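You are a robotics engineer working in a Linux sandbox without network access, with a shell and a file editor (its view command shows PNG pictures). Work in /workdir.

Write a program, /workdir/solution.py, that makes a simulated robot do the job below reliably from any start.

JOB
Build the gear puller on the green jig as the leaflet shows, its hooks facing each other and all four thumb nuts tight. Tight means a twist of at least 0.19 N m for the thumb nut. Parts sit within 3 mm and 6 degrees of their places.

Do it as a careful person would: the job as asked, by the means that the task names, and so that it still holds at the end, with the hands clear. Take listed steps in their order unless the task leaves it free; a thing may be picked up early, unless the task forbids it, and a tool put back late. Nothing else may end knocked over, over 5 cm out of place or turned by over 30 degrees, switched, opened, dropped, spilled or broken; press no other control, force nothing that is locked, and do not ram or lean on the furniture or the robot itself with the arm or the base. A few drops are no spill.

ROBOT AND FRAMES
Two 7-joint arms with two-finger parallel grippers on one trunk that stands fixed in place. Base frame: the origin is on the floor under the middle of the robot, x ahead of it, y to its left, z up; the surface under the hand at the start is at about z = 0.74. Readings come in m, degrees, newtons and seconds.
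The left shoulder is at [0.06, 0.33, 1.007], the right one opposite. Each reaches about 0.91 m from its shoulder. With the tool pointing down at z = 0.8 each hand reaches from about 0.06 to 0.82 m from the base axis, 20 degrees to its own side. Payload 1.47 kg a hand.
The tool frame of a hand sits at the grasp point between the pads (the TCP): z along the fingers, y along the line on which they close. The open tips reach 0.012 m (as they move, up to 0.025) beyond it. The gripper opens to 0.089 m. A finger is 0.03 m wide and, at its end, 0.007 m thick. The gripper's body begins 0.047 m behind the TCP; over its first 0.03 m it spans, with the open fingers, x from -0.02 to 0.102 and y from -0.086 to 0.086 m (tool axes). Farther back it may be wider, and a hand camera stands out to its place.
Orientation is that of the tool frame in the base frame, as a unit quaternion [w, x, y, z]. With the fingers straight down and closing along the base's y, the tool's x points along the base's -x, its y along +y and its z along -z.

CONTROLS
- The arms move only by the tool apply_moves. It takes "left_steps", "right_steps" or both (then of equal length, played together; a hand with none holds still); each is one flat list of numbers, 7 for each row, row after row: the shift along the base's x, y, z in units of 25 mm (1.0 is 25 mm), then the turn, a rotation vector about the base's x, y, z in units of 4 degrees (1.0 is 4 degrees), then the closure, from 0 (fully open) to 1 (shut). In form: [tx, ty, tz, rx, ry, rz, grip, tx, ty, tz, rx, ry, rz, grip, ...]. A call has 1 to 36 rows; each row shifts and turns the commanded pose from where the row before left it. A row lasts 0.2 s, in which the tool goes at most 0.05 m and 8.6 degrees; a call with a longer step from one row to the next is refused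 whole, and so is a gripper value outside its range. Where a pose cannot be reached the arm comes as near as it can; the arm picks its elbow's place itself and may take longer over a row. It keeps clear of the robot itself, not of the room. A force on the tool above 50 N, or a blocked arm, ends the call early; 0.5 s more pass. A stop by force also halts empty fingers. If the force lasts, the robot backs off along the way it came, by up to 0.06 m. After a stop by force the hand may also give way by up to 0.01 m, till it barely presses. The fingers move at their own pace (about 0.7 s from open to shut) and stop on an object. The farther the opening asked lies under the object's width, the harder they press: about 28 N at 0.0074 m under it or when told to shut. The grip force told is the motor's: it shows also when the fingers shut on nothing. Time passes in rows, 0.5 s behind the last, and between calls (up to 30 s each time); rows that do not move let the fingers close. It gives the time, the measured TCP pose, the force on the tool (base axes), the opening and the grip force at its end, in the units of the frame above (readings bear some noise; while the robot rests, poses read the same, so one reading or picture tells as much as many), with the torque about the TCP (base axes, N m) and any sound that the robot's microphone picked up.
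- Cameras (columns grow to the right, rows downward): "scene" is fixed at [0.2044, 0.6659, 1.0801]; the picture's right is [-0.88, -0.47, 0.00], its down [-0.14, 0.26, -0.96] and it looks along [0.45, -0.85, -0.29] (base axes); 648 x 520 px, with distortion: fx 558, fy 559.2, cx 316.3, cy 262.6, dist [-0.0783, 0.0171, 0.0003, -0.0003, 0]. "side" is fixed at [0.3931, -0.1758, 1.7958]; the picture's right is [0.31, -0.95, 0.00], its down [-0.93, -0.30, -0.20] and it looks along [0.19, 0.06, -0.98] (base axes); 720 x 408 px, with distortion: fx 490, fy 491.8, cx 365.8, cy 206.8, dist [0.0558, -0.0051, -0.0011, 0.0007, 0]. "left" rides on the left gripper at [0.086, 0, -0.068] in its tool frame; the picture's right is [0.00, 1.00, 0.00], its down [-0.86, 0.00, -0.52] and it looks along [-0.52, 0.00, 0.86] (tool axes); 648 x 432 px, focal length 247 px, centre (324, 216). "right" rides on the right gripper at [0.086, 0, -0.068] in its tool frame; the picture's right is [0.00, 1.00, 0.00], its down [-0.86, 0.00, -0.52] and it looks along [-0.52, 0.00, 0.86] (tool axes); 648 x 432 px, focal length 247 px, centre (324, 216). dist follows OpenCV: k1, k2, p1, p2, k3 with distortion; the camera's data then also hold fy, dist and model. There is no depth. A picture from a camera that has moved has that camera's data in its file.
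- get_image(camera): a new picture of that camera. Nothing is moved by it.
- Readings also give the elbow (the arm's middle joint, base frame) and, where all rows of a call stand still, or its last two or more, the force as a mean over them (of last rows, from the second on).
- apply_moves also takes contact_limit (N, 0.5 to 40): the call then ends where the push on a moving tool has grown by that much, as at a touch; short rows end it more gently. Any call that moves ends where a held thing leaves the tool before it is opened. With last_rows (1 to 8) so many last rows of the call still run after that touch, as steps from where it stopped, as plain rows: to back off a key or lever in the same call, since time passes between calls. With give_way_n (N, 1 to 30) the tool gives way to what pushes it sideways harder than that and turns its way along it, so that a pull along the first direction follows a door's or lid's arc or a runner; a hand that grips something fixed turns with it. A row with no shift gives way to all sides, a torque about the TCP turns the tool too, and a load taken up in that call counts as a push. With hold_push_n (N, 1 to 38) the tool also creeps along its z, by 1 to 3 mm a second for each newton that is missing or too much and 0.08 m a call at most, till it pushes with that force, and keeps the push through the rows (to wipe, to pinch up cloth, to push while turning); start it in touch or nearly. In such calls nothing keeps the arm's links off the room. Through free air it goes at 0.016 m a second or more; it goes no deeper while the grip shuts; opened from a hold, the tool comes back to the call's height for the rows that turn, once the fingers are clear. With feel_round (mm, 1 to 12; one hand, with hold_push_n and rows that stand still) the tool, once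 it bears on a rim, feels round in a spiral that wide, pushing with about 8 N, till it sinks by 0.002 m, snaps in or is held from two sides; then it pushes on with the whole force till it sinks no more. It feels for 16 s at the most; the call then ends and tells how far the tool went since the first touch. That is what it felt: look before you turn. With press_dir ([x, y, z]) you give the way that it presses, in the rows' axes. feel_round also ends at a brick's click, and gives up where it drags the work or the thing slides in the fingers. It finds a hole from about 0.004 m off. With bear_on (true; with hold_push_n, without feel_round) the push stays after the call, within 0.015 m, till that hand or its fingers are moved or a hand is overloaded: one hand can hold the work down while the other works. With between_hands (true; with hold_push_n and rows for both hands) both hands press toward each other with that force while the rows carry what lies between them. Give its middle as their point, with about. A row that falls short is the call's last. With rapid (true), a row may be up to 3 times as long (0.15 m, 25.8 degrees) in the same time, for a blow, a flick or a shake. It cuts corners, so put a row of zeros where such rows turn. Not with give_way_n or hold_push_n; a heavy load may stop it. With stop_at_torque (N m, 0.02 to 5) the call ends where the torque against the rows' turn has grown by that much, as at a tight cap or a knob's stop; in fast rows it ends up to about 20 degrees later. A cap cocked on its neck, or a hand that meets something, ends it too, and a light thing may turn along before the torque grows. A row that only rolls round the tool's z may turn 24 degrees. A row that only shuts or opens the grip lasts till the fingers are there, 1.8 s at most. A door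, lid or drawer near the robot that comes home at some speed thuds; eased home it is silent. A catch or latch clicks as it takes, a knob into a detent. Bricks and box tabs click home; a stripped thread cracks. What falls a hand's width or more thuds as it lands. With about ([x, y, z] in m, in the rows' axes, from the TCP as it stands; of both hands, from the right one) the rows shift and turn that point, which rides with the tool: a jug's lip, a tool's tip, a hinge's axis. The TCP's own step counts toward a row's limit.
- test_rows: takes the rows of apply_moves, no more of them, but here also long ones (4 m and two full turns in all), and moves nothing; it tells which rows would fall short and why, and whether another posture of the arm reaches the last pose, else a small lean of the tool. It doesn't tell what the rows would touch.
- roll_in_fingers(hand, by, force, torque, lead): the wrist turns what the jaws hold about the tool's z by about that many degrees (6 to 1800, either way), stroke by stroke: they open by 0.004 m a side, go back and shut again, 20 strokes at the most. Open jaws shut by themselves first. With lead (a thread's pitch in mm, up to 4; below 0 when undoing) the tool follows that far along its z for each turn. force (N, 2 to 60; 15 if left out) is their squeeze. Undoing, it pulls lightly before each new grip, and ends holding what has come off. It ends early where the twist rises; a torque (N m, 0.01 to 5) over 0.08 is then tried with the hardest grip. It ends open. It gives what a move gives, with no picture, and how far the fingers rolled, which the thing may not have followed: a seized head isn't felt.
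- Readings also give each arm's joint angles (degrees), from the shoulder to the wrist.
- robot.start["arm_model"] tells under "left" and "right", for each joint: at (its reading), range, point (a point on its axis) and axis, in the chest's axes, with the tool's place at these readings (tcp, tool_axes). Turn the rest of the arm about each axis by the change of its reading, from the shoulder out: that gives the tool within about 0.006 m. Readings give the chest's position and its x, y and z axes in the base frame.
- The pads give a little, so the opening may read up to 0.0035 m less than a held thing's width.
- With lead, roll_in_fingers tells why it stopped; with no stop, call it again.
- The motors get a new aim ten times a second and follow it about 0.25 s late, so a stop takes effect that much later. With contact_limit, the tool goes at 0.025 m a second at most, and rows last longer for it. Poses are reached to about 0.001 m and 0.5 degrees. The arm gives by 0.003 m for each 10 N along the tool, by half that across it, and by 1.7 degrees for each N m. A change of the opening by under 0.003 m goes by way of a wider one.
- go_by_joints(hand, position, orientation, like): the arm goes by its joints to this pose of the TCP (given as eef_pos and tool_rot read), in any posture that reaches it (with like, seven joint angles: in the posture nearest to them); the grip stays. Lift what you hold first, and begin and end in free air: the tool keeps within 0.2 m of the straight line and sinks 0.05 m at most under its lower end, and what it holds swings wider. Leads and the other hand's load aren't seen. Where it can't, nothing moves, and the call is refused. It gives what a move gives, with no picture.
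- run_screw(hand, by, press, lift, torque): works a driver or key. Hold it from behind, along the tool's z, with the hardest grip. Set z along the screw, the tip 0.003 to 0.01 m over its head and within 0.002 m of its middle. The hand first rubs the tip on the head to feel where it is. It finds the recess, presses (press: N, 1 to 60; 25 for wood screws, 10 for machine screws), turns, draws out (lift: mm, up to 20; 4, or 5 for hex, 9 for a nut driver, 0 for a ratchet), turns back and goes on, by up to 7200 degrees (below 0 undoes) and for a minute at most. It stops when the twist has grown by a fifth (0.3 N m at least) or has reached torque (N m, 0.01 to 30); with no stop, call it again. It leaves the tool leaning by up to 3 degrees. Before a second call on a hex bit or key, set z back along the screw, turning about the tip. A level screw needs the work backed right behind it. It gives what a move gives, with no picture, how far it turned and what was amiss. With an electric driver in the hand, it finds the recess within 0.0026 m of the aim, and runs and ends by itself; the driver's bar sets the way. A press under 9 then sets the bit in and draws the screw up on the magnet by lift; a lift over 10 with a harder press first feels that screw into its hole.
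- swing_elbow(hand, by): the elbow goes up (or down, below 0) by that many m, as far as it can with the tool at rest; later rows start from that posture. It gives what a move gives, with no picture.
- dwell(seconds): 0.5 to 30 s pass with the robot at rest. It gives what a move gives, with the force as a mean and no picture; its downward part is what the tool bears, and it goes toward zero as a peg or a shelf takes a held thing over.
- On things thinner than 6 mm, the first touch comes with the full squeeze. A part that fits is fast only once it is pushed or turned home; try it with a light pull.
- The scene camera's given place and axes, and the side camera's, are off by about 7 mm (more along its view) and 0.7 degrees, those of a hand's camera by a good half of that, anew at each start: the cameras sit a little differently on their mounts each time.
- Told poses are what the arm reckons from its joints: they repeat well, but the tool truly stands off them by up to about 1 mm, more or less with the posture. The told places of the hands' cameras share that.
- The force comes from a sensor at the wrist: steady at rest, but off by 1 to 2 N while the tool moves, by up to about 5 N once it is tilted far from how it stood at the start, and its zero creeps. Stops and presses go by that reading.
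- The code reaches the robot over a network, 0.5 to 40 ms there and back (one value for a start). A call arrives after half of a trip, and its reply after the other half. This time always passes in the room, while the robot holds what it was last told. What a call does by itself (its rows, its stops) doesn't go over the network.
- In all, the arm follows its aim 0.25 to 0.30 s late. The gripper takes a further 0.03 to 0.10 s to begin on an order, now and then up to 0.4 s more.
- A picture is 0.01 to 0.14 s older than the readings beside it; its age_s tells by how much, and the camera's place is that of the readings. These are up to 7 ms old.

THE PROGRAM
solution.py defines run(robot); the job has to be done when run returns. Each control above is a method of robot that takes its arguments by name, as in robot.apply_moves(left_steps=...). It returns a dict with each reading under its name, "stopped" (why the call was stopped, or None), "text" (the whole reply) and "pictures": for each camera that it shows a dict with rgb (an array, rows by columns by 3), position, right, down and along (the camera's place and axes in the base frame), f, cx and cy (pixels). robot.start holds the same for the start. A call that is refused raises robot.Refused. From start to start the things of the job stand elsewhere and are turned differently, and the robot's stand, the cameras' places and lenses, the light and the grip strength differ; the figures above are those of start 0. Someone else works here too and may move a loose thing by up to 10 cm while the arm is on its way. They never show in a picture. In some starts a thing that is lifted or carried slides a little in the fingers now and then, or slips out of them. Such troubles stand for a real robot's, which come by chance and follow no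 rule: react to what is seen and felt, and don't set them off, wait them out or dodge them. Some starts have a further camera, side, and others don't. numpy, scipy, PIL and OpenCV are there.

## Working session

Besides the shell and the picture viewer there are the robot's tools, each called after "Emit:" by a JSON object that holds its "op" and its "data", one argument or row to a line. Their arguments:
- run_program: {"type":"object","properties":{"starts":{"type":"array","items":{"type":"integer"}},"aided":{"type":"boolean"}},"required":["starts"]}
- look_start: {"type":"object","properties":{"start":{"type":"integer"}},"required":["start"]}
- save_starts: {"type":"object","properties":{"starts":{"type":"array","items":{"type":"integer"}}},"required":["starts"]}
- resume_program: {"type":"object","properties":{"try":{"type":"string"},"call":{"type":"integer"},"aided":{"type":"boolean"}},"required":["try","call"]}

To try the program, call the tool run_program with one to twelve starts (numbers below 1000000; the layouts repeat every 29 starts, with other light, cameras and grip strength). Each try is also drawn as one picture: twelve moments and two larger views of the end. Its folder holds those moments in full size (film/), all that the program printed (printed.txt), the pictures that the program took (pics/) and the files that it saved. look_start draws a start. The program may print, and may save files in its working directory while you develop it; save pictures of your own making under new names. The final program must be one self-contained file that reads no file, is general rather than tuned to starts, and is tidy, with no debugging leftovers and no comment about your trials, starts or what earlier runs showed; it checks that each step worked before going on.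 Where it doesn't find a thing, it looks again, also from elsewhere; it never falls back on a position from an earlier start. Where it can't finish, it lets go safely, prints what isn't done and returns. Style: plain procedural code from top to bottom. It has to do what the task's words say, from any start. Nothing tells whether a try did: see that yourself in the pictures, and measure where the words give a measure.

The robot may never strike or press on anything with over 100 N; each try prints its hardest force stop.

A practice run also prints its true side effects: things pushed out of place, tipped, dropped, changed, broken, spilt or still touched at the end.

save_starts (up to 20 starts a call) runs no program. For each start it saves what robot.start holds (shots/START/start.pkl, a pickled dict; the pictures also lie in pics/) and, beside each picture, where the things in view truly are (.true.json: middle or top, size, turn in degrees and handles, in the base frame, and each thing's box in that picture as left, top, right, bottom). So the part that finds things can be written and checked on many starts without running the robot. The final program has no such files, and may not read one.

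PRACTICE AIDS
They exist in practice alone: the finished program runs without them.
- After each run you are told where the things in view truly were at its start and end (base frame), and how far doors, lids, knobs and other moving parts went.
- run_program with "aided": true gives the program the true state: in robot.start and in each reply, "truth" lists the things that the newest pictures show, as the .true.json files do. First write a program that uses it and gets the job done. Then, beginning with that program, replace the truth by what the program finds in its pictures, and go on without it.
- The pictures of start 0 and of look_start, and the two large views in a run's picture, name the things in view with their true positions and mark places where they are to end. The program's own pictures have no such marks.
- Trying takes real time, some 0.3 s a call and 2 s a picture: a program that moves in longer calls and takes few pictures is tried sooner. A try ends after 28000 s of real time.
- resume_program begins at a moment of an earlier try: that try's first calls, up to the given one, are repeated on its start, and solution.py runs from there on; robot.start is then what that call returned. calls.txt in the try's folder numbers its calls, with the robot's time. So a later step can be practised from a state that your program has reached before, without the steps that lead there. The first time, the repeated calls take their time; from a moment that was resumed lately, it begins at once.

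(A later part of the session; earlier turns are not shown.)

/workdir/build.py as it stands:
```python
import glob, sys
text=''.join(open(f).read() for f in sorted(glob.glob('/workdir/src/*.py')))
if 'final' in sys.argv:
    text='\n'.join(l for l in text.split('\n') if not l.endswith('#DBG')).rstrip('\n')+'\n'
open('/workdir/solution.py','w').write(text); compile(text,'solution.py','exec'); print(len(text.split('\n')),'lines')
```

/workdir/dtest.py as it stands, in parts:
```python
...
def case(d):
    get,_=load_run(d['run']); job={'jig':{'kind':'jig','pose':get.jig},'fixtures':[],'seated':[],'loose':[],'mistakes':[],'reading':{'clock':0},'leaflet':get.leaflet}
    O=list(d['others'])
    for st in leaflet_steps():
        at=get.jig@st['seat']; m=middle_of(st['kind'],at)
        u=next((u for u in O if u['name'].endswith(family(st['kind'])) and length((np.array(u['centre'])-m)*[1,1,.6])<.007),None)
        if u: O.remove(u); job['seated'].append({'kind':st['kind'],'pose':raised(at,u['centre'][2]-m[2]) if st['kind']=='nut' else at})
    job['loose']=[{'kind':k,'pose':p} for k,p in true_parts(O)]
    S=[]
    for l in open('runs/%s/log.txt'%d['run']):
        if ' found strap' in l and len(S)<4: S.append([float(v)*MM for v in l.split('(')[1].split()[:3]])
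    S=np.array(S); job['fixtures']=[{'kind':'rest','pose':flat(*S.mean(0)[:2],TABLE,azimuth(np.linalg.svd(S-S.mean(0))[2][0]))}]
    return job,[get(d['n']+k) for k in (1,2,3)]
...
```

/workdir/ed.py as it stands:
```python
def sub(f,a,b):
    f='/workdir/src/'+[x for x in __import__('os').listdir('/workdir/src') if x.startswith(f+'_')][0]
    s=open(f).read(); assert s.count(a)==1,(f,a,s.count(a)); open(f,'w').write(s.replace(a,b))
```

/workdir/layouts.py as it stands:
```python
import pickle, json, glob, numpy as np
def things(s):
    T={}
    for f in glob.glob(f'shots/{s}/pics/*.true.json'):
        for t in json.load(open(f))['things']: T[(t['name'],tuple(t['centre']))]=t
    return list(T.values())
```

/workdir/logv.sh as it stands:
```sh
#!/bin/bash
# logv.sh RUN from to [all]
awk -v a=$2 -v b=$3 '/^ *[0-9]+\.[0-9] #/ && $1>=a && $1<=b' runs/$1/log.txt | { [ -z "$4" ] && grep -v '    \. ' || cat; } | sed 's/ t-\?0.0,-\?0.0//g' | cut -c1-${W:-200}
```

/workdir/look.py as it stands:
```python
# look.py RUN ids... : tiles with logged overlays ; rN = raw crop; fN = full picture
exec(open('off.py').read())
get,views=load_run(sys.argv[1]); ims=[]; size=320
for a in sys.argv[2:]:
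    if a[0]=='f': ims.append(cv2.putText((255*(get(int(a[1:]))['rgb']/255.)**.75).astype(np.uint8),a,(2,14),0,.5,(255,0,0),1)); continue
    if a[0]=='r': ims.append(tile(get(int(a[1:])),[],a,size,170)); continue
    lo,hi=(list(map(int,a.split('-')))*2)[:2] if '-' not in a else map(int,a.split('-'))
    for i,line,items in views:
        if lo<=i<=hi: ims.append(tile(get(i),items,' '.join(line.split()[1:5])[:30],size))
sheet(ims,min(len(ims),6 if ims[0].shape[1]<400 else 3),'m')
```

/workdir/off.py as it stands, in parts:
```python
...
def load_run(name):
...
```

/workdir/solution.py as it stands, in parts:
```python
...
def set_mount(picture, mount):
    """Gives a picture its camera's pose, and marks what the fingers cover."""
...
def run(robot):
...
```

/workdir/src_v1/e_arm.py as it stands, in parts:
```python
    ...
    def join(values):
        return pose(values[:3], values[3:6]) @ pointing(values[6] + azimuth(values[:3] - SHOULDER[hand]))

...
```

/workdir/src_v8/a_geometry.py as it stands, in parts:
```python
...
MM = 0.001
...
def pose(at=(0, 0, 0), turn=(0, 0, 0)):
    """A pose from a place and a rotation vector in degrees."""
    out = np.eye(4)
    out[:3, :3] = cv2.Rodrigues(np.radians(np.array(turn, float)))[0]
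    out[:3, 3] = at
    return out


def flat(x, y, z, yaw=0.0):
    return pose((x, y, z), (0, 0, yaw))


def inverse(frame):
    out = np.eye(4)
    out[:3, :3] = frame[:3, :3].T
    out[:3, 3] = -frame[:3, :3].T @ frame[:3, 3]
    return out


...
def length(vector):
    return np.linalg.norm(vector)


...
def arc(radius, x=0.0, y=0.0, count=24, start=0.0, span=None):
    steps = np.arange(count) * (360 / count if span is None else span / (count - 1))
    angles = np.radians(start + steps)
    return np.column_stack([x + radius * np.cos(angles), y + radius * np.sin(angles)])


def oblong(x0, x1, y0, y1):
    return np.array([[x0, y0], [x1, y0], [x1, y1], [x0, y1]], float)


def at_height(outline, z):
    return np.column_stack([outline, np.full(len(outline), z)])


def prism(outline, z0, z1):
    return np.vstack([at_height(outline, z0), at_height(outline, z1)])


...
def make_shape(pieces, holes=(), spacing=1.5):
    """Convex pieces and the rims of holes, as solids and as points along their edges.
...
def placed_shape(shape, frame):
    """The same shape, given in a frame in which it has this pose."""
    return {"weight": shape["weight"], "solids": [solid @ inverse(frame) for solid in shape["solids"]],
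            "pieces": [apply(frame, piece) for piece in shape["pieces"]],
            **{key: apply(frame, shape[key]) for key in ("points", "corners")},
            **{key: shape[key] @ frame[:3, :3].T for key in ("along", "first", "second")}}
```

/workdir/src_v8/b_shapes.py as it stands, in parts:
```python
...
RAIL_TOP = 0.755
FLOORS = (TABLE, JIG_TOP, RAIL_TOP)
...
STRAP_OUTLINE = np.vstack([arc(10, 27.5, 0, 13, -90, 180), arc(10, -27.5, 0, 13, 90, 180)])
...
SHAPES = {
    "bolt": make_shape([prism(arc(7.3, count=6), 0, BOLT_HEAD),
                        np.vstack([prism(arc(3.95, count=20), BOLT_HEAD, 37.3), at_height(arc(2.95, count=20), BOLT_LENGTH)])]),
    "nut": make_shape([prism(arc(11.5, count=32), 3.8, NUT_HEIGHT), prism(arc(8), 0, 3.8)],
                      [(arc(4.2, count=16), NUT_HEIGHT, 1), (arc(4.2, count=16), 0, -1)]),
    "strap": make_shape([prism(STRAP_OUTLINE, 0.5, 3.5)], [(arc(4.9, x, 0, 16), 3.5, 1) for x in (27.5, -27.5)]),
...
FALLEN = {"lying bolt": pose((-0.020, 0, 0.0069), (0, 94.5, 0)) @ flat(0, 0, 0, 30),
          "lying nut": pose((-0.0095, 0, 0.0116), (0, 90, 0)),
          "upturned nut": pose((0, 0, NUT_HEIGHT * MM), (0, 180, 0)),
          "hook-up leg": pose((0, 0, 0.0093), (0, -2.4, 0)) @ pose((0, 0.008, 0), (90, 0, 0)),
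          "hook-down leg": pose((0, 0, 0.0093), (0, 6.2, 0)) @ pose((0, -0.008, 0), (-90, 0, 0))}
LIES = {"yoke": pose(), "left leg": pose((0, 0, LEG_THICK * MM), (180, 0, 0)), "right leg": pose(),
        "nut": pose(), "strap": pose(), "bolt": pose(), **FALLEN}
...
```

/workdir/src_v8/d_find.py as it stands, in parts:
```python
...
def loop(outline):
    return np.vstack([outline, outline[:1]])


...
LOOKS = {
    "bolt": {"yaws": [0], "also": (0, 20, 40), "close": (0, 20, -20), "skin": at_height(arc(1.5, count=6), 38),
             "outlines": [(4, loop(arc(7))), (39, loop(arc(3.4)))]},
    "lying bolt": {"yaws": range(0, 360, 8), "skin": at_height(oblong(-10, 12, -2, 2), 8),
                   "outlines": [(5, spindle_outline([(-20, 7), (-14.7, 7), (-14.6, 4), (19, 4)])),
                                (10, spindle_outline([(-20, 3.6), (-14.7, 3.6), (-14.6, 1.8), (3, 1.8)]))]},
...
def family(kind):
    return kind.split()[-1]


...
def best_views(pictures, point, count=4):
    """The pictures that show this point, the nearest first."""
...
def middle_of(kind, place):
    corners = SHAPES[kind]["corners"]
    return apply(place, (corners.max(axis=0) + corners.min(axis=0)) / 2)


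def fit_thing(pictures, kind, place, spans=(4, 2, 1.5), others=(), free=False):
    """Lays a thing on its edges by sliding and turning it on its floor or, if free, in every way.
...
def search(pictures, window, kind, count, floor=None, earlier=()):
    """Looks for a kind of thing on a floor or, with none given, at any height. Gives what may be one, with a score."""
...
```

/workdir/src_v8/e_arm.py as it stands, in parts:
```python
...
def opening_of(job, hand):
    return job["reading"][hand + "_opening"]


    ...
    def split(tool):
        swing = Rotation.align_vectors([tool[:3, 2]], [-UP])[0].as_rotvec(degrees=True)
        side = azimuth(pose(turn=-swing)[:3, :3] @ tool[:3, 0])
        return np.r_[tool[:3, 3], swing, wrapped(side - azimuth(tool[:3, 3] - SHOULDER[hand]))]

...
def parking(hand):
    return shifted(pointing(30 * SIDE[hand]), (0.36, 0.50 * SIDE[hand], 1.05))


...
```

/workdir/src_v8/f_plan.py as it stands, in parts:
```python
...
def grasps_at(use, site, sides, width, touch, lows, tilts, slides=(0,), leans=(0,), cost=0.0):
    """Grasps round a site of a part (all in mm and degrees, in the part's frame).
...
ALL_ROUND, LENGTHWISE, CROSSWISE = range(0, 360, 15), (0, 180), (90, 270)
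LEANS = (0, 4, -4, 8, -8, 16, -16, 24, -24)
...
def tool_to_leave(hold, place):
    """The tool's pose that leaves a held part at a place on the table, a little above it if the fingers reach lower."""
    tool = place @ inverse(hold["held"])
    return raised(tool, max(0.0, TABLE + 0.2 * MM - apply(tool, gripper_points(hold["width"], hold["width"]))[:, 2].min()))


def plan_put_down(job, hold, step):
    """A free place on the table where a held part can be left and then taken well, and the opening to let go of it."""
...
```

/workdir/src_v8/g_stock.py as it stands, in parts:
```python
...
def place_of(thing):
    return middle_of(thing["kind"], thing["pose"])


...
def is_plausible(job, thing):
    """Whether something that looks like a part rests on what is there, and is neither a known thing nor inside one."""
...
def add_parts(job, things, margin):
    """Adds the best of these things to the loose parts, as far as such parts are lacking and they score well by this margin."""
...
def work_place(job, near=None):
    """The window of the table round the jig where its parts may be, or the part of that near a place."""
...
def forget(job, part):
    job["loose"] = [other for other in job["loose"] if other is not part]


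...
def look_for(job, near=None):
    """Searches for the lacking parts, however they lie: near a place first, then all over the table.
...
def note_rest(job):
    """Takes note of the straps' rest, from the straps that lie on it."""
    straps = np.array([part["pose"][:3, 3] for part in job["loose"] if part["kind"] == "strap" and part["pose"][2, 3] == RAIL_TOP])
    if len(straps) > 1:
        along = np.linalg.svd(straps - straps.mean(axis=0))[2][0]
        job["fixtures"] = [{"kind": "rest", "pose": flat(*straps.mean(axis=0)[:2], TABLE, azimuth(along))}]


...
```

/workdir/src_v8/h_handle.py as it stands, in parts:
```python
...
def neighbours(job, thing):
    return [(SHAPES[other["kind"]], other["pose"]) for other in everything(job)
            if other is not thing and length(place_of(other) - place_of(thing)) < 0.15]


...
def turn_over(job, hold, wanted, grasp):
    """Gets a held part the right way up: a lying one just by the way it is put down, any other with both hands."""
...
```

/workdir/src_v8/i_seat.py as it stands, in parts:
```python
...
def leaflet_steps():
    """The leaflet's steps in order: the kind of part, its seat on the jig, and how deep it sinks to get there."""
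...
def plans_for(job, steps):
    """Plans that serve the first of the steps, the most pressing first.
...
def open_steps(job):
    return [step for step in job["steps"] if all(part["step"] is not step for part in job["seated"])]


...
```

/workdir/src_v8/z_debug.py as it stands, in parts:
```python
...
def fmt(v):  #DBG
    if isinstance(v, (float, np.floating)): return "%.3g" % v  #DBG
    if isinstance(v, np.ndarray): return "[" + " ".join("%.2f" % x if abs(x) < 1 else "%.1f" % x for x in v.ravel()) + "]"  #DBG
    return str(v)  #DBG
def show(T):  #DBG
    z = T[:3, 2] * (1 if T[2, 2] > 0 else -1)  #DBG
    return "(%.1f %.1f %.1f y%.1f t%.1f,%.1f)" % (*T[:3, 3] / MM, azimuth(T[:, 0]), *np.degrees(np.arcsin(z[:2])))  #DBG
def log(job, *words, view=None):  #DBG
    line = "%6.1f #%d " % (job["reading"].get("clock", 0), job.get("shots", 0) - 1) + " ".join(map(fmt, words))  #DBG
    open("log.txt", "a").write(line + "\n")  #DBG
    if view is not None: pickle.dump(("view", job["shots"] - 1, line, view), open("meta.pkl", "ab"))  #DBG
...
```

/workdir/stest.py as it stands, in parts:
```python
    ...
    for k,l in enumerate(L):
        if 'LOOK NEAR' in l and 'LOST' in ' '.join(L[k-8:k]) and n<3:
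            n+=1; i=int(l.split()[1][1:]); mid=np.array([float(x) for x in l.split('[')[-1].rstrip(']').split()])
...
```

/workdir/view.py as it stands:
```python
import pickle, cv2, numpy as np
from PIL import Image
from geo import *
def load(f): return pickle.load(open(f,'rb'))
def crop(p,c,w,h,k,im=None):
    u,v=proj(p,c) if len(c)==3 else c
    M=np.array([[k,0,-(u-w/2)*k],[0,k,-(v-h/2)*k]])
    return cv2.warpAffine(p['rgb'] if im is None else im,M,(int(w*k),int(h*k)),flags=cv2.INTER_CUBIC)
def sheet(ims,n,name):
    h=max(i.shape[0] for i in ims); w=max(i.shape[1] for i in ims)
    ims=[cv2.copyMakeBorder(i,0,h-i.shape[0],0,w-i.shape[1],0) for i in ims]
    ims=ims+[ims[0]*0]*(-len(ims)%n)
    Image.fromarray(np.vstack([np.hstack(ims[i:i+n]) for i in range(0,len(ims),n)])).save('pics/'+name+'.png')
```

```bash
cd /workdir && cat > replay.py <<'E'
# replay.py : job state at a line of a log
exec(open('off.py').read())
import re
def parse_pose(s):
    m=re.search(r'\(([-\d.]+) ([-\d.]+) ([-\d.]+) y([-\d.]+) t([-\d.]+),([-\d.]+)\)',s); x,y,z,w,a,b=map(float,m.groups())
    z=min(FLOORS,key=lambda f:abs(f-z*MM)) if min(abs(f-z*MM) for f in FLOORS)<.0002 else z*MM
    return pose((x*MM,y*MM,z),(-b,a,0))@flat(0,0,0,w)
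def state_at(L,n,get):
    job={'jig':{'kind':'jig','pose':get.jig},'leaflet':get.leaflet,'fixtures':[],'seated':[],'loose':[],'mistakes':[],'reading':{'clock':0},'steps':leaflet_steps()}
    last=None
    for l in L[:n]:
        w=l.split()
        if len(w)<4 or w[2]=='.': continue
        kind=next((k for k in sorted(LIES,key=len,reverse=True) if ' '.join(w[3:]).startswith(k)),None)
        if w[2]=='found':
            job['loose'].append({'kind':kind,'pose':parse_pose(l)})
            if not job['seated']: note_rest(job) if not job['fixtures'] or sum(p['kind']=='strap' for p in job['loose'])==4 else 0
        elif w[2]=='check':
            old=parse_pose(l.split(' was ')[1]); last=min(job['loose'],key=lambda p:length(p['pose'][:3,3]-old[:3,3]))
            if float(w[3+len(kind.split())])<(0.27 if family(kind)=='bolt' else .34): forget(job,last)
            else: last.update(kind=kind,pose=parse_pose(l))
        elif w[2]=='out': forget(job,last)
        elif w[2]=='GONE':
            old=parse_pose(l); forget(job,min(job['loose'],key=lambda p:length(p['pose'][:3,3]-old[:3,3])))
        elif w[2]=='PUT': pend={'kind':next(k for k in sorted(LIES,key=len,reverse=True) if ' '.join(w[4:]).startswith(k)),'pose':parse_pose(l)}; job['pend']=pend
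        elif w[2]=='touch' and job.get('pend'): job['loose'].append(job.pop('pend'))
        elif w[2]=='LOST': job.pop('pend',None)
        elif w[2]=='SEAT': job['armed']=True
        elif w[2]=='seated' and job.get('armed') and float(w[3+len(kind.split())])>.36:
            st=open_steps(job)[0]; job['armed']=False
            if st['kind']==kind: job['seated'].append({'kind':kind,'pose':get.jig@st['seat'],'step':st})
    return job
E
cat > etest.py <<'E'
exec(open('replay.py').read())
for r in sys.argv[1:]:
    L=open('runs/%s/log.txt'%r).read().split('\n'); idx=[i for i,l in enumerate(L) if l.endswith('LOST strap')]
    if not idx: continue
    get,_=load_run(r); E=[get(k) for k in range(12)]
    for i in idx:
        l=next((x for x in L[i:] if 'LOOK NEAR' in x),None)
        if not l: continue
        near=np.array([float(x) for x in l.split('[')[-1].rstrip(']').split()]); n=int(l.split()[1][1:]); job=state_at(L,i+1,get)
        for rnd,P in enumerate([[get(k) for k in range(n+1,n+4)]]+([[get(k) for k in range(n+4,n+8)]] if r=='023_start130' else [])):
            out=[]
            for kind in ('strap','edgewise strap'):
                T=sorted([t for t in search(P,work_place(job,near),kind,12,earlier=E if kind in FALLEN else []) if is_plausible(job,t)],key=lambda t:-t['score'])
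                out.append(' '.join('%.2f%s'%(t['score'],show(t['pose']).replace(' t0.0,0.0','')) for t in T[:1])+' '+' '.join('%.2f'%t['score'] for t in T[1:3]))
            print(r[2:],l.split()[0],'| F',out[0],'| E',out[1],flush=True)
E
python3 - <<'E'
from ed import sub
sub('b','''          "hook-up leg": pose((0, 0, 0.0093)''','''          "edgewise strap": pose((0, 0.002, 0.010), (90, 0, 0)),
          "hook-up leg": pose((0, 0, 0.0093)''')
sub('d','''    "yoke": {"yaws": range(0, 180, 4)''','''    "edgewise strap": {"yaws": range(0, 180, 4), "also": (0, 180), "skin": at_height(oblong(-15, 15, -0.5, 0.5), 17),
                       "outlines": [(19.5, loop(oblong(-31, 31, -1.7, 1.7))), (1, loop(oblong(-29, 29, -1.7, 1.7)))]},
    "yoke": {"yaws": range(0, 180, 4)''')
E
time python3 etest.py 023_start130 023_start124 023_start131
```

```text
3_start130 191.1 | F   | E 0.63(727.6 172.6 755.0 y94.5) 0.49 0.46
3_start130 191.1 | F   | E 0.55(727.2 172.7 755.0 y94.6) 0.50 0.49
3_start124 251.7 | F 0.57(621.6 114.2 740.0 y49.4) 0.33 0.31 | E 0.44(648.1 194.7 747.7 y-177.3 t0.6,-23.6) 0.40 0.39
3_start131 217.4 | F 0.68(628.5 -22.7 752.0 y11.8) 0.32 | E  
3_start131 315.8 | F 0.62(577.1 192.4 740.0 y164.2) 0.43 0.32 | E 0.44(644.4 362.6 745.5 y-2.6 t-1.5,-28.7) 0.42 0.33
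real	0m34.881s
user	0m34.315s
sys	0m0.567s
```

```bash
cd /workdir && (timeout 560 python3 etest.py $(ls runs | grep -E '^021') > /tmp/e1.txt 2>&1 &) ; timeout 560 python3 etest.py $(ls runs | grep -E '^02[02]') > /tmp/e2.txt 2>&1; sleep 20; cat /tmp/e1.txt /tmp/e2.txt | cut -c1-170
```

```text
1_start47 889.7 | F 0.59(599.7 97.6 740.0 y138.9) 0.35 0.34 | E 0.55(541.8 -29.7 749.8 y-179.0 t-3.0,18.9) 0.53 0.52
1_start47 926.0 | F 0.63(614.9 -70.8 772.7 y153.7 t-0.1,0.3) 0.38 0.37 | E 0.46(535.0 -49.6 755.0 y1.0) 0.45 0.40
1_start47 992.0 | F 0.66(578.8 -216.5 740.0 y176.8) 0.39 0.38 | E 0.41(549.9 -50.7 774.1 y-179.5 t0.2,0.2) 
1_start53 1670.2 | F 0.65(615.8 -108.0 752.0 y24.7) 0.39 0.34 | E 0.45(677.4 -266.8 743.4 y-138.4 t-14.1,15.9) 0.43 0.31
1_start55 181.7 | F 0.68(583.3 52.6 740.0 y7.0) 0.38 0.36 | E 0.44(536.3 -28.9 754.8 y-179.7 t-1.6,12.3) 0.43 0.35
1_start55 216.5 | F 0.73(613.2 -47.5 752.0 y156.6) 0.31 0.29 | E 0.46(609.6 -51.9 741.8 y-23.2 t-5.0,-11.7) 
1_start57 568.3 | F 0.56(459.4 242.9 755.0 y90.0) 0.27 | E 0.36(470.9 230.2 757.8 y-89.7 t13.6,1.0) 0.35 0.29
1_start57 606.3 | F 0.64(540.3 95.9 740.0 y132.0) 0.32 0.31 | E 0.46(544.1 20.2 755.8 y180.0 t-0.0,8.6) 0.46 0.40
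1_start57 645.9 | F 0.43(586.6 30.3 753.0 y4.0 t-10.1,-20.6) 0.32 0.32 | E 0.40(530.3 19.0 755.0 y-177.4 t-26.2,4.0) 0.38 0.35
1_start58 313.6 | F 0.56(524.4 52.9 745.7 y115.4 t-2.0,-9.4) 0.38 0.30 | E 0.55(507.5 122.5 748.7 y-166.2 t5.5,-25.2) 0.49 0.44
1_start58 436.2 | F 0.64(614.6 -122.0 752.0 y156.0) 0.39 0.37 | E 0.37(661.0 -192.1 768.0 y-94.7 t-3.5,45.4) 0.34
1_start58 747.4 | F 0.68(588.2 -32.6 740.0 y10.4) 0.39 0.38 | E 0.44(533.4 -100.3 755.0 y0.9) 0.42 0.38
0_start102 276.5 | F 0.62(687.0 4.7 740.0 y115.6) 0.47 0.36 | E 0.37(553.3 -48.8 752.9 y-179.7 t-0.5,8.0) 0.36
0_start102 341.4 | F 0.65(584.7 181.7 740.0 y154.7) 0.38 0.33 | E 0.45(601.1 361.5 749.1 y177.7 t0.1,-25.4) 0.40 0.37
0_start103 498.6 | F 0.62(653.3 260.3 740.0 y90.4) 0.38 0.37 | E 0.54(539.5 34.4 757.1 y3.7 t-2.3,9.8) 0.51 0.42
0_start109 187.4 | F 0.64(503.0 163.4 749.3 y126.0 t3.1,-13.7) 0.34 | E 0.45(450.9 221.7 737.0 y-160.7 t4.2,-12.8) 0.42 0.42
2_start118 313.6 | F 0.59(585.0 157.3 740.0 y132.6) 0.37 0.35 | E 0.49(505.0 256.9 751.7 y-9.8 t-6.0,-32.9) 0.45 0.43
2_start122 480.2 | F 0.42(594.9 -54.4 771.9 y-1.8 t1.7,-7.7) 0.41 0.33 | E 0.50(589.6 -63.4 757.1 y177.9 t0.9,-9.5) 0.44
2_start122 607.8 | F 0.68(648.9 -71.5 776.9 y33.1 t0.3,-0.5) 0.34 | E 0.49(588.5 -164.0 757.2 y3.3 t-11.3,1.1) 0.47 0.39
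```

```bash
cd /workdir && cat > etest2.py <<'E'
exec(open('replay.py').read())
import os
K='edgewise strap'
if not os.path.exists('/tmp/cands.pkl'):
    C=[]
    for r,t,sets in (('023_start130','191',[range(28,31),range(31,35),range(35,47),range(47,69)]),('021_start47','889',None),('021_start58','313',None),('020_start103','498',None),('022_start122','480',None),('022_start122','607',None),('022_start118','313',None)):
        L=open('runs/%s/log.txt'%r).read().split('\n'); i=next(i for i,l in enumerate(L) if 'LOOK NEAR' in l and l.split()[0].startswith(t+'.')); l=L[i]
        get,_=load_run(r); E=[get(k) for k in range(12)]
        near=np.array([float(x) for x in l.split('[')[-1].rstrip(']').split()]); n=int(l.split()[1][1:]); job=state_at(L,i,get)
        for ids in sets or [range(n+1,n+4)]:
            P=[get(k) for k in ids]
            for c in search(P,work_place(job,near),K,12,earlier=E):
                if is_plausible(job,c) and c['score']>.42:
                    V=best_views(P,place_of(c)); f=np.mean([fit_thing([v],K,c['pose'],(3,1.5))[1] for v in V])
                    C.append((r,[ids[[p is v for p in P].index(True)] for v in V],c,f,r=='023_start130' and length(place_of(c)[:2]-[.7275,.1725])<.005))
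    pickle.dump(C,open('/tmp/cands.pkl','wb'))
C=pickle.load(open('/tmp/cands.pkl','rb')); G={}
base=SHAPES[K]
two=placed_shape(make_shape([prism(STRAP_OUTLINE, 0.5, 3.5)], [(arc(4.9, x, 0, 16), z, n) for x in (27.5, -27.5) for z,n in ((3.5,1),(.5,-1))]),FALLEN[K])
def w(s,k): return {**s,'weight':s['weight']*np.where(np.abs(s['points'][:,0])>.022,1,k)}
for r,ids,c,f,true in C:
    if r not in G: G[r]=load_run(r)[0]
    V=[G[r](k) for k in ids]; out=[]
    for s in (base,two,w(base,.2),w(two,.2),w(two,0)):
        SHAPES[K]=s; g=np.mean([fit_thing([v],K,c['pose'],(3,1.5))[1] for v in V]); out.append(c['score']*(g/f)**(2/3))
    print(r[2:],'TRUE' if true else '    ',np.array(out),'match %.2f'%(c['score']**3/f**2),show(c['pose']))
E
time python3 etest2.py
```

```text
3_start130 TRUE [0.63 0.62 0.63 0.63 0.63] match 0.63 (727.6 172.6 755.0 y94.5 t0.0,0.0)
3_start130      [0.49 0.47 0.43 0.41 0.39] match 0.51 (728.7 158.1 755.0 y94.6 t0.0,0.0)
3_start130      [0.46 0.44 0.47 0.44 0.43] match 0.42 (661.3 120.5 752.9 y-179.4 t-1.8,11.2)
3_start130      [0.45 0.43 0.46 0.43 0.43] match 0.42 (634.9 120.7 753.5 y178.6 t7.0,11.0)
3_start130      [0.44 0.43 0.39 0.37 0.35] match 0.37 (726.3 187.6 755.0 y94.3 t0.0,0.0)
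3_start130 TRUE [0.55 0.55 0.57 0.56 0.56] match 0.49 (727.2 172.7 755.0 y94.6 t0.0,0.0)
3_start130      [0.46 0.46 0.47 0.46 0.46] match 0.43 (730.5 209.1 758.3 y-7.2 t-2.1,-11.1)
3_start130      [0.5  0.49 0.46 0.44 0.43] match 0.45 (751.7 208.6 752.7 y171.9 t-7.3,-12.5)
3_start130      [0.43 0.43 0.44 0.44 0.43] match 0.38 (725.0 209.8 760.2 y170.7 t-10.4,-9.6)
3_start130      [0.49 0.48 0.48 0.47 0.47] match 0.35 (763.6 208.0 747.5 y172.0 t-4.6,-12.5)
3_start130      [0.43 0.44 0.41 0.42 0.42] match 0.35 (668.0 120.9 739.2 y179.9 t0.4,11.2)
3_start130 TRUE [0.61 0.61 0.62 0.62 0.63] match 0.55 (727.7 172.7 755.0 y94.7 t0.0,0.0)
3_start130      [0.49 0.47 0.43 0.41 0.38] match 0.48 (728.8 159.3 755.0 y94.8 t0.0,0.0)
3_start130      [0.44 0.42 0.41 0.39 0.37] match 0.33 (726.8 183.8 755.0 y94.4 t0.0,0.0)
3_start130 TRUE [0.55 0.54 0.55 0.54 0.54] match 0.52 (727.4 172.6 755.0 y-85.0 t0.0,0.0)
3_start130      [0.44 0.41 0.4  0.36 0.34] match 0.35 (728.3 159.0 755.0 y94.4 t0.0,0.0)
1_start47      [0.5  0.5  0.47 0.47 0.46] match 0.55 (533.9 149.7 745.7 y38.4 t30.2,-4.7)
1_start47      [0.55 0.53 0.53 0.49 0.48] match 0.44 (541.8 -29.7 749.8 y-179.0 t-3.0,18.9)
1_start47      [0.52 0.5  0.47 0.46 0.45] match 0.39 (525.6 -30.2 749.3 y-179.6 t-0.9,19.7)
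1_start47      [0.53 0.48 0.48 0.41 0.38] match 0.38 (541.2 163.3 749.1 y30.0 t21.4,-39.5)
1_start47      [0.44 0.4  0.36 0.32 0.3 ] match 0.38 (524.7 155.5 745.0 y35.5 t34.7,-30.0)
1_start58      [0.55 0.54 0.48 0.47 0.43] match 0.53 (507.5 122.5 748.7 y-166.2 t5.5,-25.2)
1_start58      [0.49 0.47 0.41 0.39 0.34] match 0.49 (492.0 118.5 748.8 y-165.9 t6.1,-24.9)
1_start58      [0.44 0.41 0.42 0.37 0.35] match 0.38 (498.0 133.1 741.9 y14.3 t9.4,-39.0)
0_start103      [0.54 0.52 0.51 0.49 0.48] match 0.59 (539.5 34.4 757.1 y3.7 t-2.3,9.8)
0_start103      [0.51 0.49 0.5  0.48 0.47] match 0.56 (557.0 35.8 757.5 y4.3 t-1.5,9.4)
0_start103      [0.42 0.41 0.39 0.37 0.37] match 0.47 (599.9 126.1 782.5 y-25.1 t-2.0,-6.7)
2_start122      [0.5  0.48 0.51 0.47 0.45] match 0.59 (589.6 -63.4 757.1 y177.9 t0.9,-9.5)
2_start122      [0.44 0.43 0.45 0.42 0.42] match 0.50 (607.4 -180.7 755.0 y178.7 t0.0,0.0)
2_start122      [0.49 0.47 0.53 0.49 0.5 ] match 0.57 (588.5 -164.0 757.2 y3.3 t-11.3,1.1)
2_start122      [0.47 0.44 0.47 0.44 0.44] match 0.46 (599.5 -68.9 754.3 y177.6 t-0.3,8.9)
2_start118      [0.49 0.47 0.44 0.42 0.39] match 0.51 (505.0 256.9 751.7 y-9.8 t-6.0,-32.9)
2_start118      [0.45 0.44 0.45 0.42 0.42] match 0.49 (597.1 238.4 747.8 y170.9 t-2.5,-17.6)
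2_start118      [0.43 0.42 0.43 0.41 0.4 ] match 0.46 (605.9 237.0 747.7 y170.8 t-2.7,-17.5)
real	0m51.432s
user	0m50.590s
sys	0m0.870s
```

```bash
cd /workdir && python3 - <<'E'
from ed import sub
sub('d','''                       "outlines": [(19.5, loop(oblong(-31, 31, -1.7, 1.7))), (1, loop(oblong(-29, 29, -1.7, 1.7)))]},''',
'''                       "outlines": [(z, loop(oblong(-30, 30, -1.7, 1.7))) for z in (1, 19.5)], "handicap": 0.09},''')
sub('f','''    "yoke": grasps_at("seat", (0, 0), LENGTHWISE, 84''','''    "edgewise strap": [grasp for x in (0, 12, -12, 24, -24) for grasp in
                       grasps_at("turn", (x, 0), LENGTHWISE, 4, (12, 12, 19), (11,), range(0, 43, 6), (0,), LEANS[:7], abs(x) / 3)],
    "yoke": grasps_at("seat", (0, 0), LENGTHWISE, 84''')
sub('f','''MEETING_PLACE = (0.45, 0, 0.92)
''','''MEETING_PLACE = (0.45, 0, 0.92)
# Where an edgewise strap comes to lie, seen from itself, when it is let go of at a slant.
TOPPLED = pose((0, 0.002, 0), (30, 0, 0)) @ pose((0, 0.010, 0))
''')
sub('h','''opening_of(job, hold["hand"]) > hold["width"] - 5 * MM
''','''opening_of(job, hold["hand"]) > max(hold["width"] - 5 * MM, MM)
''')
sub('h','''    """Gets a held part the right way up: a lying one just by the way it is put down, any other with both hands."""''',
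'''    """Gets a held part the right way up: a strap or a lying part by the way it is put down, any other with both hands."""''')
sub('h','''    if kind.startswith("lying"):
        hold["held"], hold["part"]["kind"] = held, wanted
''','''    if wanted == "strap":
        hold["held"], hold["part"]["kind"] = hold["held"] @ TOPPLED, wanted
    elif kind.startswith("lying"):
        hold["held"], hold["part"]["kind"] = held, wanted
''')
sub('i','''        if opening_of(job, hand) > 3 * MM:''','''        if opening_of(job, hand) > 2 * MM:''')
sub('g','''    look_for(job)
    note_rest(job)
    job["earlier"] = pictures
    return True''','''    job["earlier"] = pictures
    look_for(job)
    note_rest(job)
    return True''')
E
cat > /tmp/t.py <<'E'
exec(open('replay.py').read())
r='023_start130'; L=open('runs/%s/log.txt'%r).read().split('\n'); i=next(i for i,l in enumerate(L) if 'LOOK NEAR' in l)
get,_=load_run(r); job=state_at(L,i,get); E=[get(k) for k in range(12)]
job['aim']={'left':get(30)['tool'],'right':parking('right')}
print([ (p['kind']) for p in job['loose']],len(job['seated']),len(job['fixtures']))
P=[get(k) for k in (28,29,30)]
T=[t for k in ('strap','edgewise strap') for t in search(P,work_place(job,np.array([.71,.17])),k,12,earlier=E if k in FALLEN else [])]
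log=lambda job,*a,**k: print(*[fmt(x) for x in a])
add_parts(job,T,.1)
plan=next(plans_for(job,open_steps(job))); g=plan['grasp']; part=plan['part']; tool=part['pose']@g['tool']
print(plan['cost'],plan['direct'],plan['hand'],plan['opening'],show(tool),g['use'])
hold={'part':dict(part),'hand':plan['hand'],'width':g['width'],'sag':0,'held':inverse(g['tool'])}; forget(job,part); job['aim'][plan['hand']]=tool
turn_over(job,hold,'strap',g); place,op=plan_put_down(job,hold,plan['step']); t=tool_to_leave(hold,place); print(show(place),op,show(t),show(t@inverse(g['tool'])))
E
python3 /tmp/t.py
```

```text
['yoke', 'right leg', 'left leg', 'nut', 'nut', 'nut', 'nut', 'strap', 'strap', 'strap'] 4 1
found edgewise strap 0.54 (727.6 172.6 755.0 y94.5 t0.0,0.0)
0.80268731380918 True left 0.016 (727.6 172.6 790.6 y-85.5 t0.0,0.0) turn
(425.2 75.1 740.0 y-150.0 t0.0,0.0) 0.016 (428.2 69.9 771.8 y30.0 t14.5,-25.7) (419.3 85.3 741.0 y-150.0 t14.5,-25.7)
```

```bash
cd /workdir && awk 'NR>=100 && NR<=135' runs/023_start130/calls.txt | cut -c1-100 | grep -nE '18[5-9]\.|19[0-4]\.'; head -3 runs/023_start130/calls.txt | cut -c1-200
cat > mkresume.py <<'E'
# mkresume.py RUN time nsteps : solution.py + practice prologue that restores the job's state from the log
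exec(open('replay.py').read())
import subprocess, base64
r,t,n=sys.argv[1],float(sys.argv[2]),int(sys.argv[3]); L=open('runs/%s/log.txt'%r).read().split('\n')
i=next(i for i,l in enumerate(L) if re.match(r' *[\d.]+ #',l) and float(l.split()[0])>t)
get,_=load_run(r); job=state_at(L,i,get); job.pop('reading'); job['mount']={get(k)['hand']:get(k)['mount'] for k in (0,11)}
E=[]
for k in range(12):
    p=get(k); E.append({**{a:p[a] for a in ('tool','opening','f','centre','leaflet','mount')},'jpg':cv2.imencode('.jpg',p['rgb'],[1,92])[1].tobytes()})
job['steps']=job['steps'][:len(job['seated'])+n]
subprocess.run(['python3','build.py'])
open('solution.py','a').write('''
import base64
def take_stock(job):
    state,E=pickle.loads(base64.b64decode(%r))
    job.update(state)
    for p in E:
        p['rgb']=cv2.imdecode(np.frombuffer(p['jpg'],np.uint8),1); p['smooth']=cv2.GaussianBlur(p['rgb'].astype(np.float32),(0,0),.6); set_mount(p,p['mount'])
    job['earlier']=E
    look_for(job,np.array(%s))
    return True
'''%(base64.b64encode(pickle.dumps((job,E))),sys.argv[4]))
E
python3 mkresume.py 023_start130 191.2 1 "[0.71,0.17]"; ls -la solution.py
```

```text
23:122 185.8 s apply_moves
24:123 187.4 s apply_moves
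25:124 188.5 s apply_moves
26:125 189.4 s apply_moves
27:126 191.1 s apply_moves
28:127 194.7 s apply_moves
1 3.5 s go_by_joints
2 7.2 s go_by_joints
3 9.3 s apply_moves
1801 lines
-rw-r--r-- 1 agent agent 1090337 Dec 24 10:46 solution.py
```

Emit:
{"op": "resume_program", "data": {
  "try": "023_start130",
  "call": 126
}}

```text
start 130: the program ran to its end; ended at 356 s after 98 calls; force stops 0; side effects: none; picture: runs/024_start130/film.png
truly, at the start (base frame, m): puller bolt middle [0.728, 0.283, 0.76], turned -145.0 degrees; puller bolt middle [0.864, 0.371, 0.76], turned 123.0 degrees; puller bolt middle [0.657, 0.128, 0.76], turned -121.0 degrees; puller bolt middle [0.781, 0.057, 0.76], turned 37.0 degrees; link strap middle [0.624, 0.202, 0.757], turned -95.0 degrees; link strap middle [0.676, 0.196, 0.757], turned -99.0 degrees; link strap middle [0.727, 0.189, 0.757], turned -94.0 degrees; link strap middle [0.779, 0.182, 0.757], turned -97.0 degrees; red puller yoke middle [0.464, 0.212, 0.748], turned 149.0 degrees; puller leg middle [0.736, -0.177, 0.748], turned 113.0 degrees; puller leg middle [0.738, -0.084, 0.748], turned 124.0 degrees; thumb nut middle [0.494, 0.017, 0.748], turned -15.0 degrees; thumb nut middle [0.737, -0.246, 0.748], turned -86.0 degrees; thumb nut middle [0.425, -0.055, 0.748], turned 27.0 degrees; thumb nut middle [0.547, -0.125, 0.748], turned 133.0 degrees; strap rest middle [0.702, 0.192, 0.747], turned -7.0 degrees
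truly, at the end (base frame, m): puller bolt middle [0.69, 0.067, 0.767], turned -150.0 degrees; puller bolt middle [0.64, -0.021, 0.767], turned 88.0 degrees; puller bolt middle [0.69, 0.004, 0.767], turned -151.0 degrees; puller bolt middle [0.64, 0.091, 0.767], turned 28.0 degrees; link strap middle [0.624, 0.202, 0.757], turned -95.0 degrees; link strap middle [0.676, 0.196, 0.757], turned -99.0 degrees; link strap middle [0.665, 0.08, 0.754], turned -26.0 degrees; link strap middle [0.779, 0.182, 0.757], turned -97.0 degrees; red puller yoke middle [0.464, 0.212, 0.748], turned 149.0 degrees; puller leg middle [0.736, -0.177, 0.748], turned 113.0 degrees; puller leg middle [0.738, -0.084, 0.748], turned 124.0 degrees; thumb nut middle [0.494, 0.017, 0.748], turned -15.0 degrees; thumb nut middle [0.737, -0.246, 0.748], turned -86.0 degrees; thumb nut middle [0.425, -0.055, 0.748], turned 27.0 degrees; thumb nut middle [0.547, -0.125, 0.748], turned 133.0 degrees; plumb bob middle [0.542, -0.557, 0.749], turned -86.0 degrees
```

```bash
cd /workdir && ./logv.sh 024_start130 190 400 | cut -c1-170; python3 look.py 024_start130 0-20
```

```text
 191.1 #-1 LOOK NEAR ['strap'] [0.71 0.17]
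 205.1 #2    not edgewise strap 0.519 (727.5 172.8 755.0 y-85.5) True
 205.1 #2 LOOK NEAR ['strap'] [0.71 0.17]
 229.5 #6 found edgewise strap 0.519 (727.5 172.8 755.0 y-85.5)
 229.5 #6    not edgewise strap 0.498 (741.2 210.8 748.4 y172.4 t-2.3,-11.9) True
 229.5 #6 PICK edgewise strap left True 0.803 (727.5 172.8 790.6 y-85.5) 0.016 0.011
 240.5 #7 check edgewise strap 0.487 [0.16, 0.49] (727.5 172.5 755.0 y-84.9) was edgewise strap (727.5 172.8 755.0 y-85.5)
 244.9 #7    out 0
 246.3 #7 PUT DOWN strap (425.2 75.1 740.0 y-30.0) (428.3 80.5 772.1 y-30.0 t14.5,25.7)
 254.4 #7 touch -0.0902
 256.7 #7 PICK strap left True 0.0906 (425.2 75.1 765.2 y-30.0) 0.032 0.0002
 261.4 #8 check edgewise strap 0.463 [0.14, 0.46] (425.1 77.1 740.0 y-30.6) was strap (425.2 75.1 740.0 y-30.0)
 261.4 #8 PICK edgewise strap left True 0.0454 (425.1 77.1 775.6 y-30.6) 0.016 0.011
 262.2 #9 check edgewise strap 0.638 [0.11, 0.64] (424.8 77.2 740.0 y-30.1) was edgewise strap (425.1 77.1 740.0 y-30.6)
 266.8 #9 MISSED 0
 269.1 #9 PICK edgewise strap left True 8.57 (420.6 79.7 778.2 y-30.1 t-10.4,6.0) 0.016 0.011
 270.6 #10 check edgewise strap 0.562 [0.15, 0.56] (424.1 77.8 740.0 y-30.2) was edgewise strap (424.8 77.2 740.0 y-30.1)
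 275.0 #10 MISSED 0
 277.2 #10 PICK edgewise strap left True 12 (424.1 77.8 775.6 y-30.2) 0.016 0.011
 281.1 #11 check edgewise strap 0.553 [0.12, 0.55] (424.8 77.2 740.0 y-29.9) was edgewise strap (424.1 77.8 740.0 y-30.2)
 285.5 #11 MISSED 0
 287.8 #11 PICK edgewise strap right True 13.4 (424.8 77.2 775.6 y150.1) 0.016 0.011
 300.9 #12 check edgewise strap 0.242 [0.09, 0.24] (425.2 77.1 740.0 y-29.8) was edgewise strap (424.8 77.2 740.0 y-29.9)
 300.9 #12 LOOK NEAR ['strap'] [0.42 0.08]
 319.7 #15 found strap 0.753 (421.0 66.9 740.0 y150.0)
 319.7 #15 PICK strap left True 0.104 (421.0 66.9 765.2 y-30.0) 0.032 0.0002
 329.7 #16 check strap 0.558 [0.56, 0.13] (421.3 66.7 740.0 y149.8) was strap (421.0 66.9 740.0 y150.0)
 335.9 #16 touch -0.591
 337.5 #16    out 0
 339.1 #16 SEAT strap 0.036 (664.7 79.2 777.6 y-25.8)
 342.3 #17 held strap 0.508 0.558 1.04 (-1.2 -0.0 26.7 y-179.9 t-1.6,-0.1) was (0.2 0.0 25.6 y180.0) op 19.8
 342.3 #17 jig [0.63 0.47 0.66 0.00 0.62] (625.0 35.7 752.0 y-0.0)
 349.7 #17 down [1.1 -0.15 0.40]
 351.9 #18 seated strap 0.786 (-0.6 -0.4 0.0 y0.5)
```

View /workdir/pics/m.png

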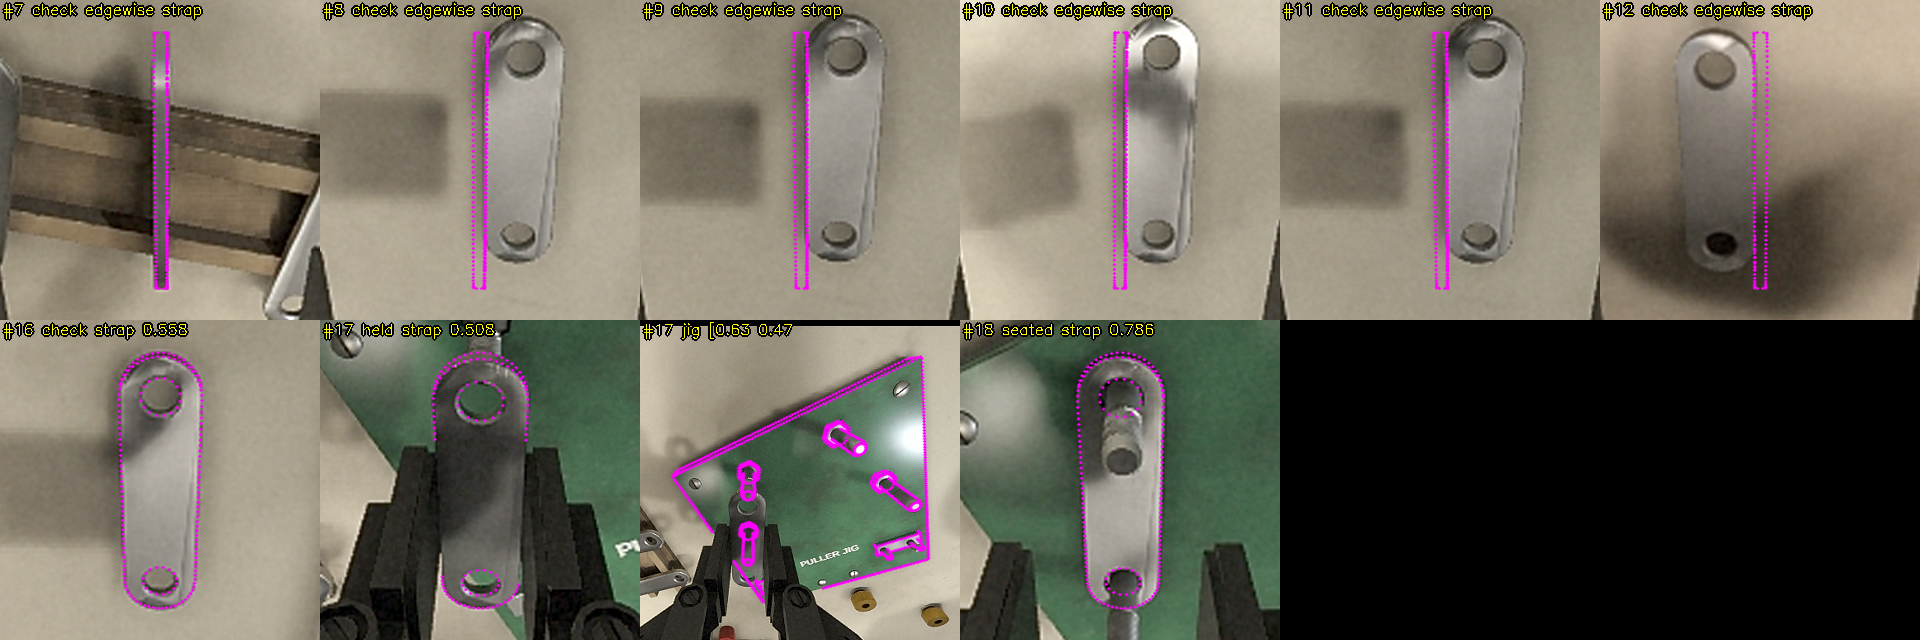

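```bash
cd /workdir && python3 - <<'E'
from ed import sub
sub('d','''    "edgewise strap": {"yaws": range(0, 180, 4), "also": (0, 180), "skin": at_height(oblong(-15, 15, -0.5, 0.5), 17),
                       "outlines": [(z, loop(oblong(-30, 30, -1.7, 1.7))) for z in (1, 19.5)], "handicap": 0.09},''',
'''    "edgewise strap": {"yaws": range(0, 180, 4), "also": (0, 180), "skin": at_height(oblong(-15, 15, -0.5, 0.5), 17),
                       "outlines": [(z, loop(oblong(-30, 30, -1.7, 1.7))) for z in (1, 19.5)], "handicap": 0.06, "if aslant": 0.1},''')
sub('d','''            score = np.cbrt(match * found ** 2) - looks.get("handicap", 0) - 0.07 * (len(views) == 1)
            out.append({"kind": kind, "pose": place, "score": score})''',
'''            doubt = looks.get("handicap", 0) + looks.get("if aslant", 0) * (place[2, 3] not in FLOORS) + 0.07 * (len(views) == 1)
            out.append({"kind": kind, "pose": place, "score": np.cbrt(match * found ** 2) - doubt})''')
sub('f','''pose((0, 0.010, 0))
''','''pose((0, 0.017, 0))
''')
sub('h','''    """Fits a loose part anew. Gives whether it lies as was thought; if it isn't there at all, it is searched for."""
    old, others = dict(part), neighbours(job, part)
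    fits = [(*fit_thing([picture], kind, old["pose"] @ flat(0, 0, 0, more), (7, 4, 2, 1.5), others), kind)
            for kind in LIES if family(kind) == family(old["kind"]) for more in LOOKS[kind].get("close", [0])]
''','''    """Fits a loose part anew. Gives whether it lies as was thought; if it isn't there at all, it is searched for.

    A flat strap is never taken for an edgewise one here, since from its end that looks like any straight edge.
    """
    old, others = dict(part), neighbours(job, part)
    kinds = ["strap"] if old["kind"] == "strap" else [kind for kind in LIES if family(kind) == family(old["kind"])]
    fits = [(*fit_thing([picture], kind, old["pose"] @ flat(0, 0, 0, more), (7, 4, 2, 1.5), others), kind)
            for kind in kinds for more in LOOKS[kind].get("close", [0])]
''')
E
grep -n "place\[2, 3\]\|in FLOORS" src/*.py | cut -c1-150; cat > /tmp/t2.py <<'E'
exec(open('off.py').read())
p=flat(.5,.1,RAIL_TOP,33.); 
m=middle_of('edgewise strap',p)
for k in range(5):
    q=pose(m+(0.001*k,0.0003,0),(0,0,1.3*k))@pose(-m)@p; print(q[2,3] in FLOORS, q[2,3]-RAIL_TOP)
E
python3 /tmp/t2.py
```

```text
src/d_find.py:264:    offs = [abs(z - centre[2] - floor) for floor in FLOORS]
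src/d_find.py:304:            doubt = looks.get("handicap", 0) + looks.get("if aslant", 0) * (place[2, 3] not in FLOORS) + 0.07 * (len(views) == 1)
src/f_plan.py:219:        if part["pose"][2, 3] in FLOORS and not only_move:
True 0.0
True 0.0
True 0.0
True 0.0
True 0.0
```

```bash
cd /workdir && python3 build.py && cat exp_drop2.py >> solution.py
```

```text
1805 lines
```

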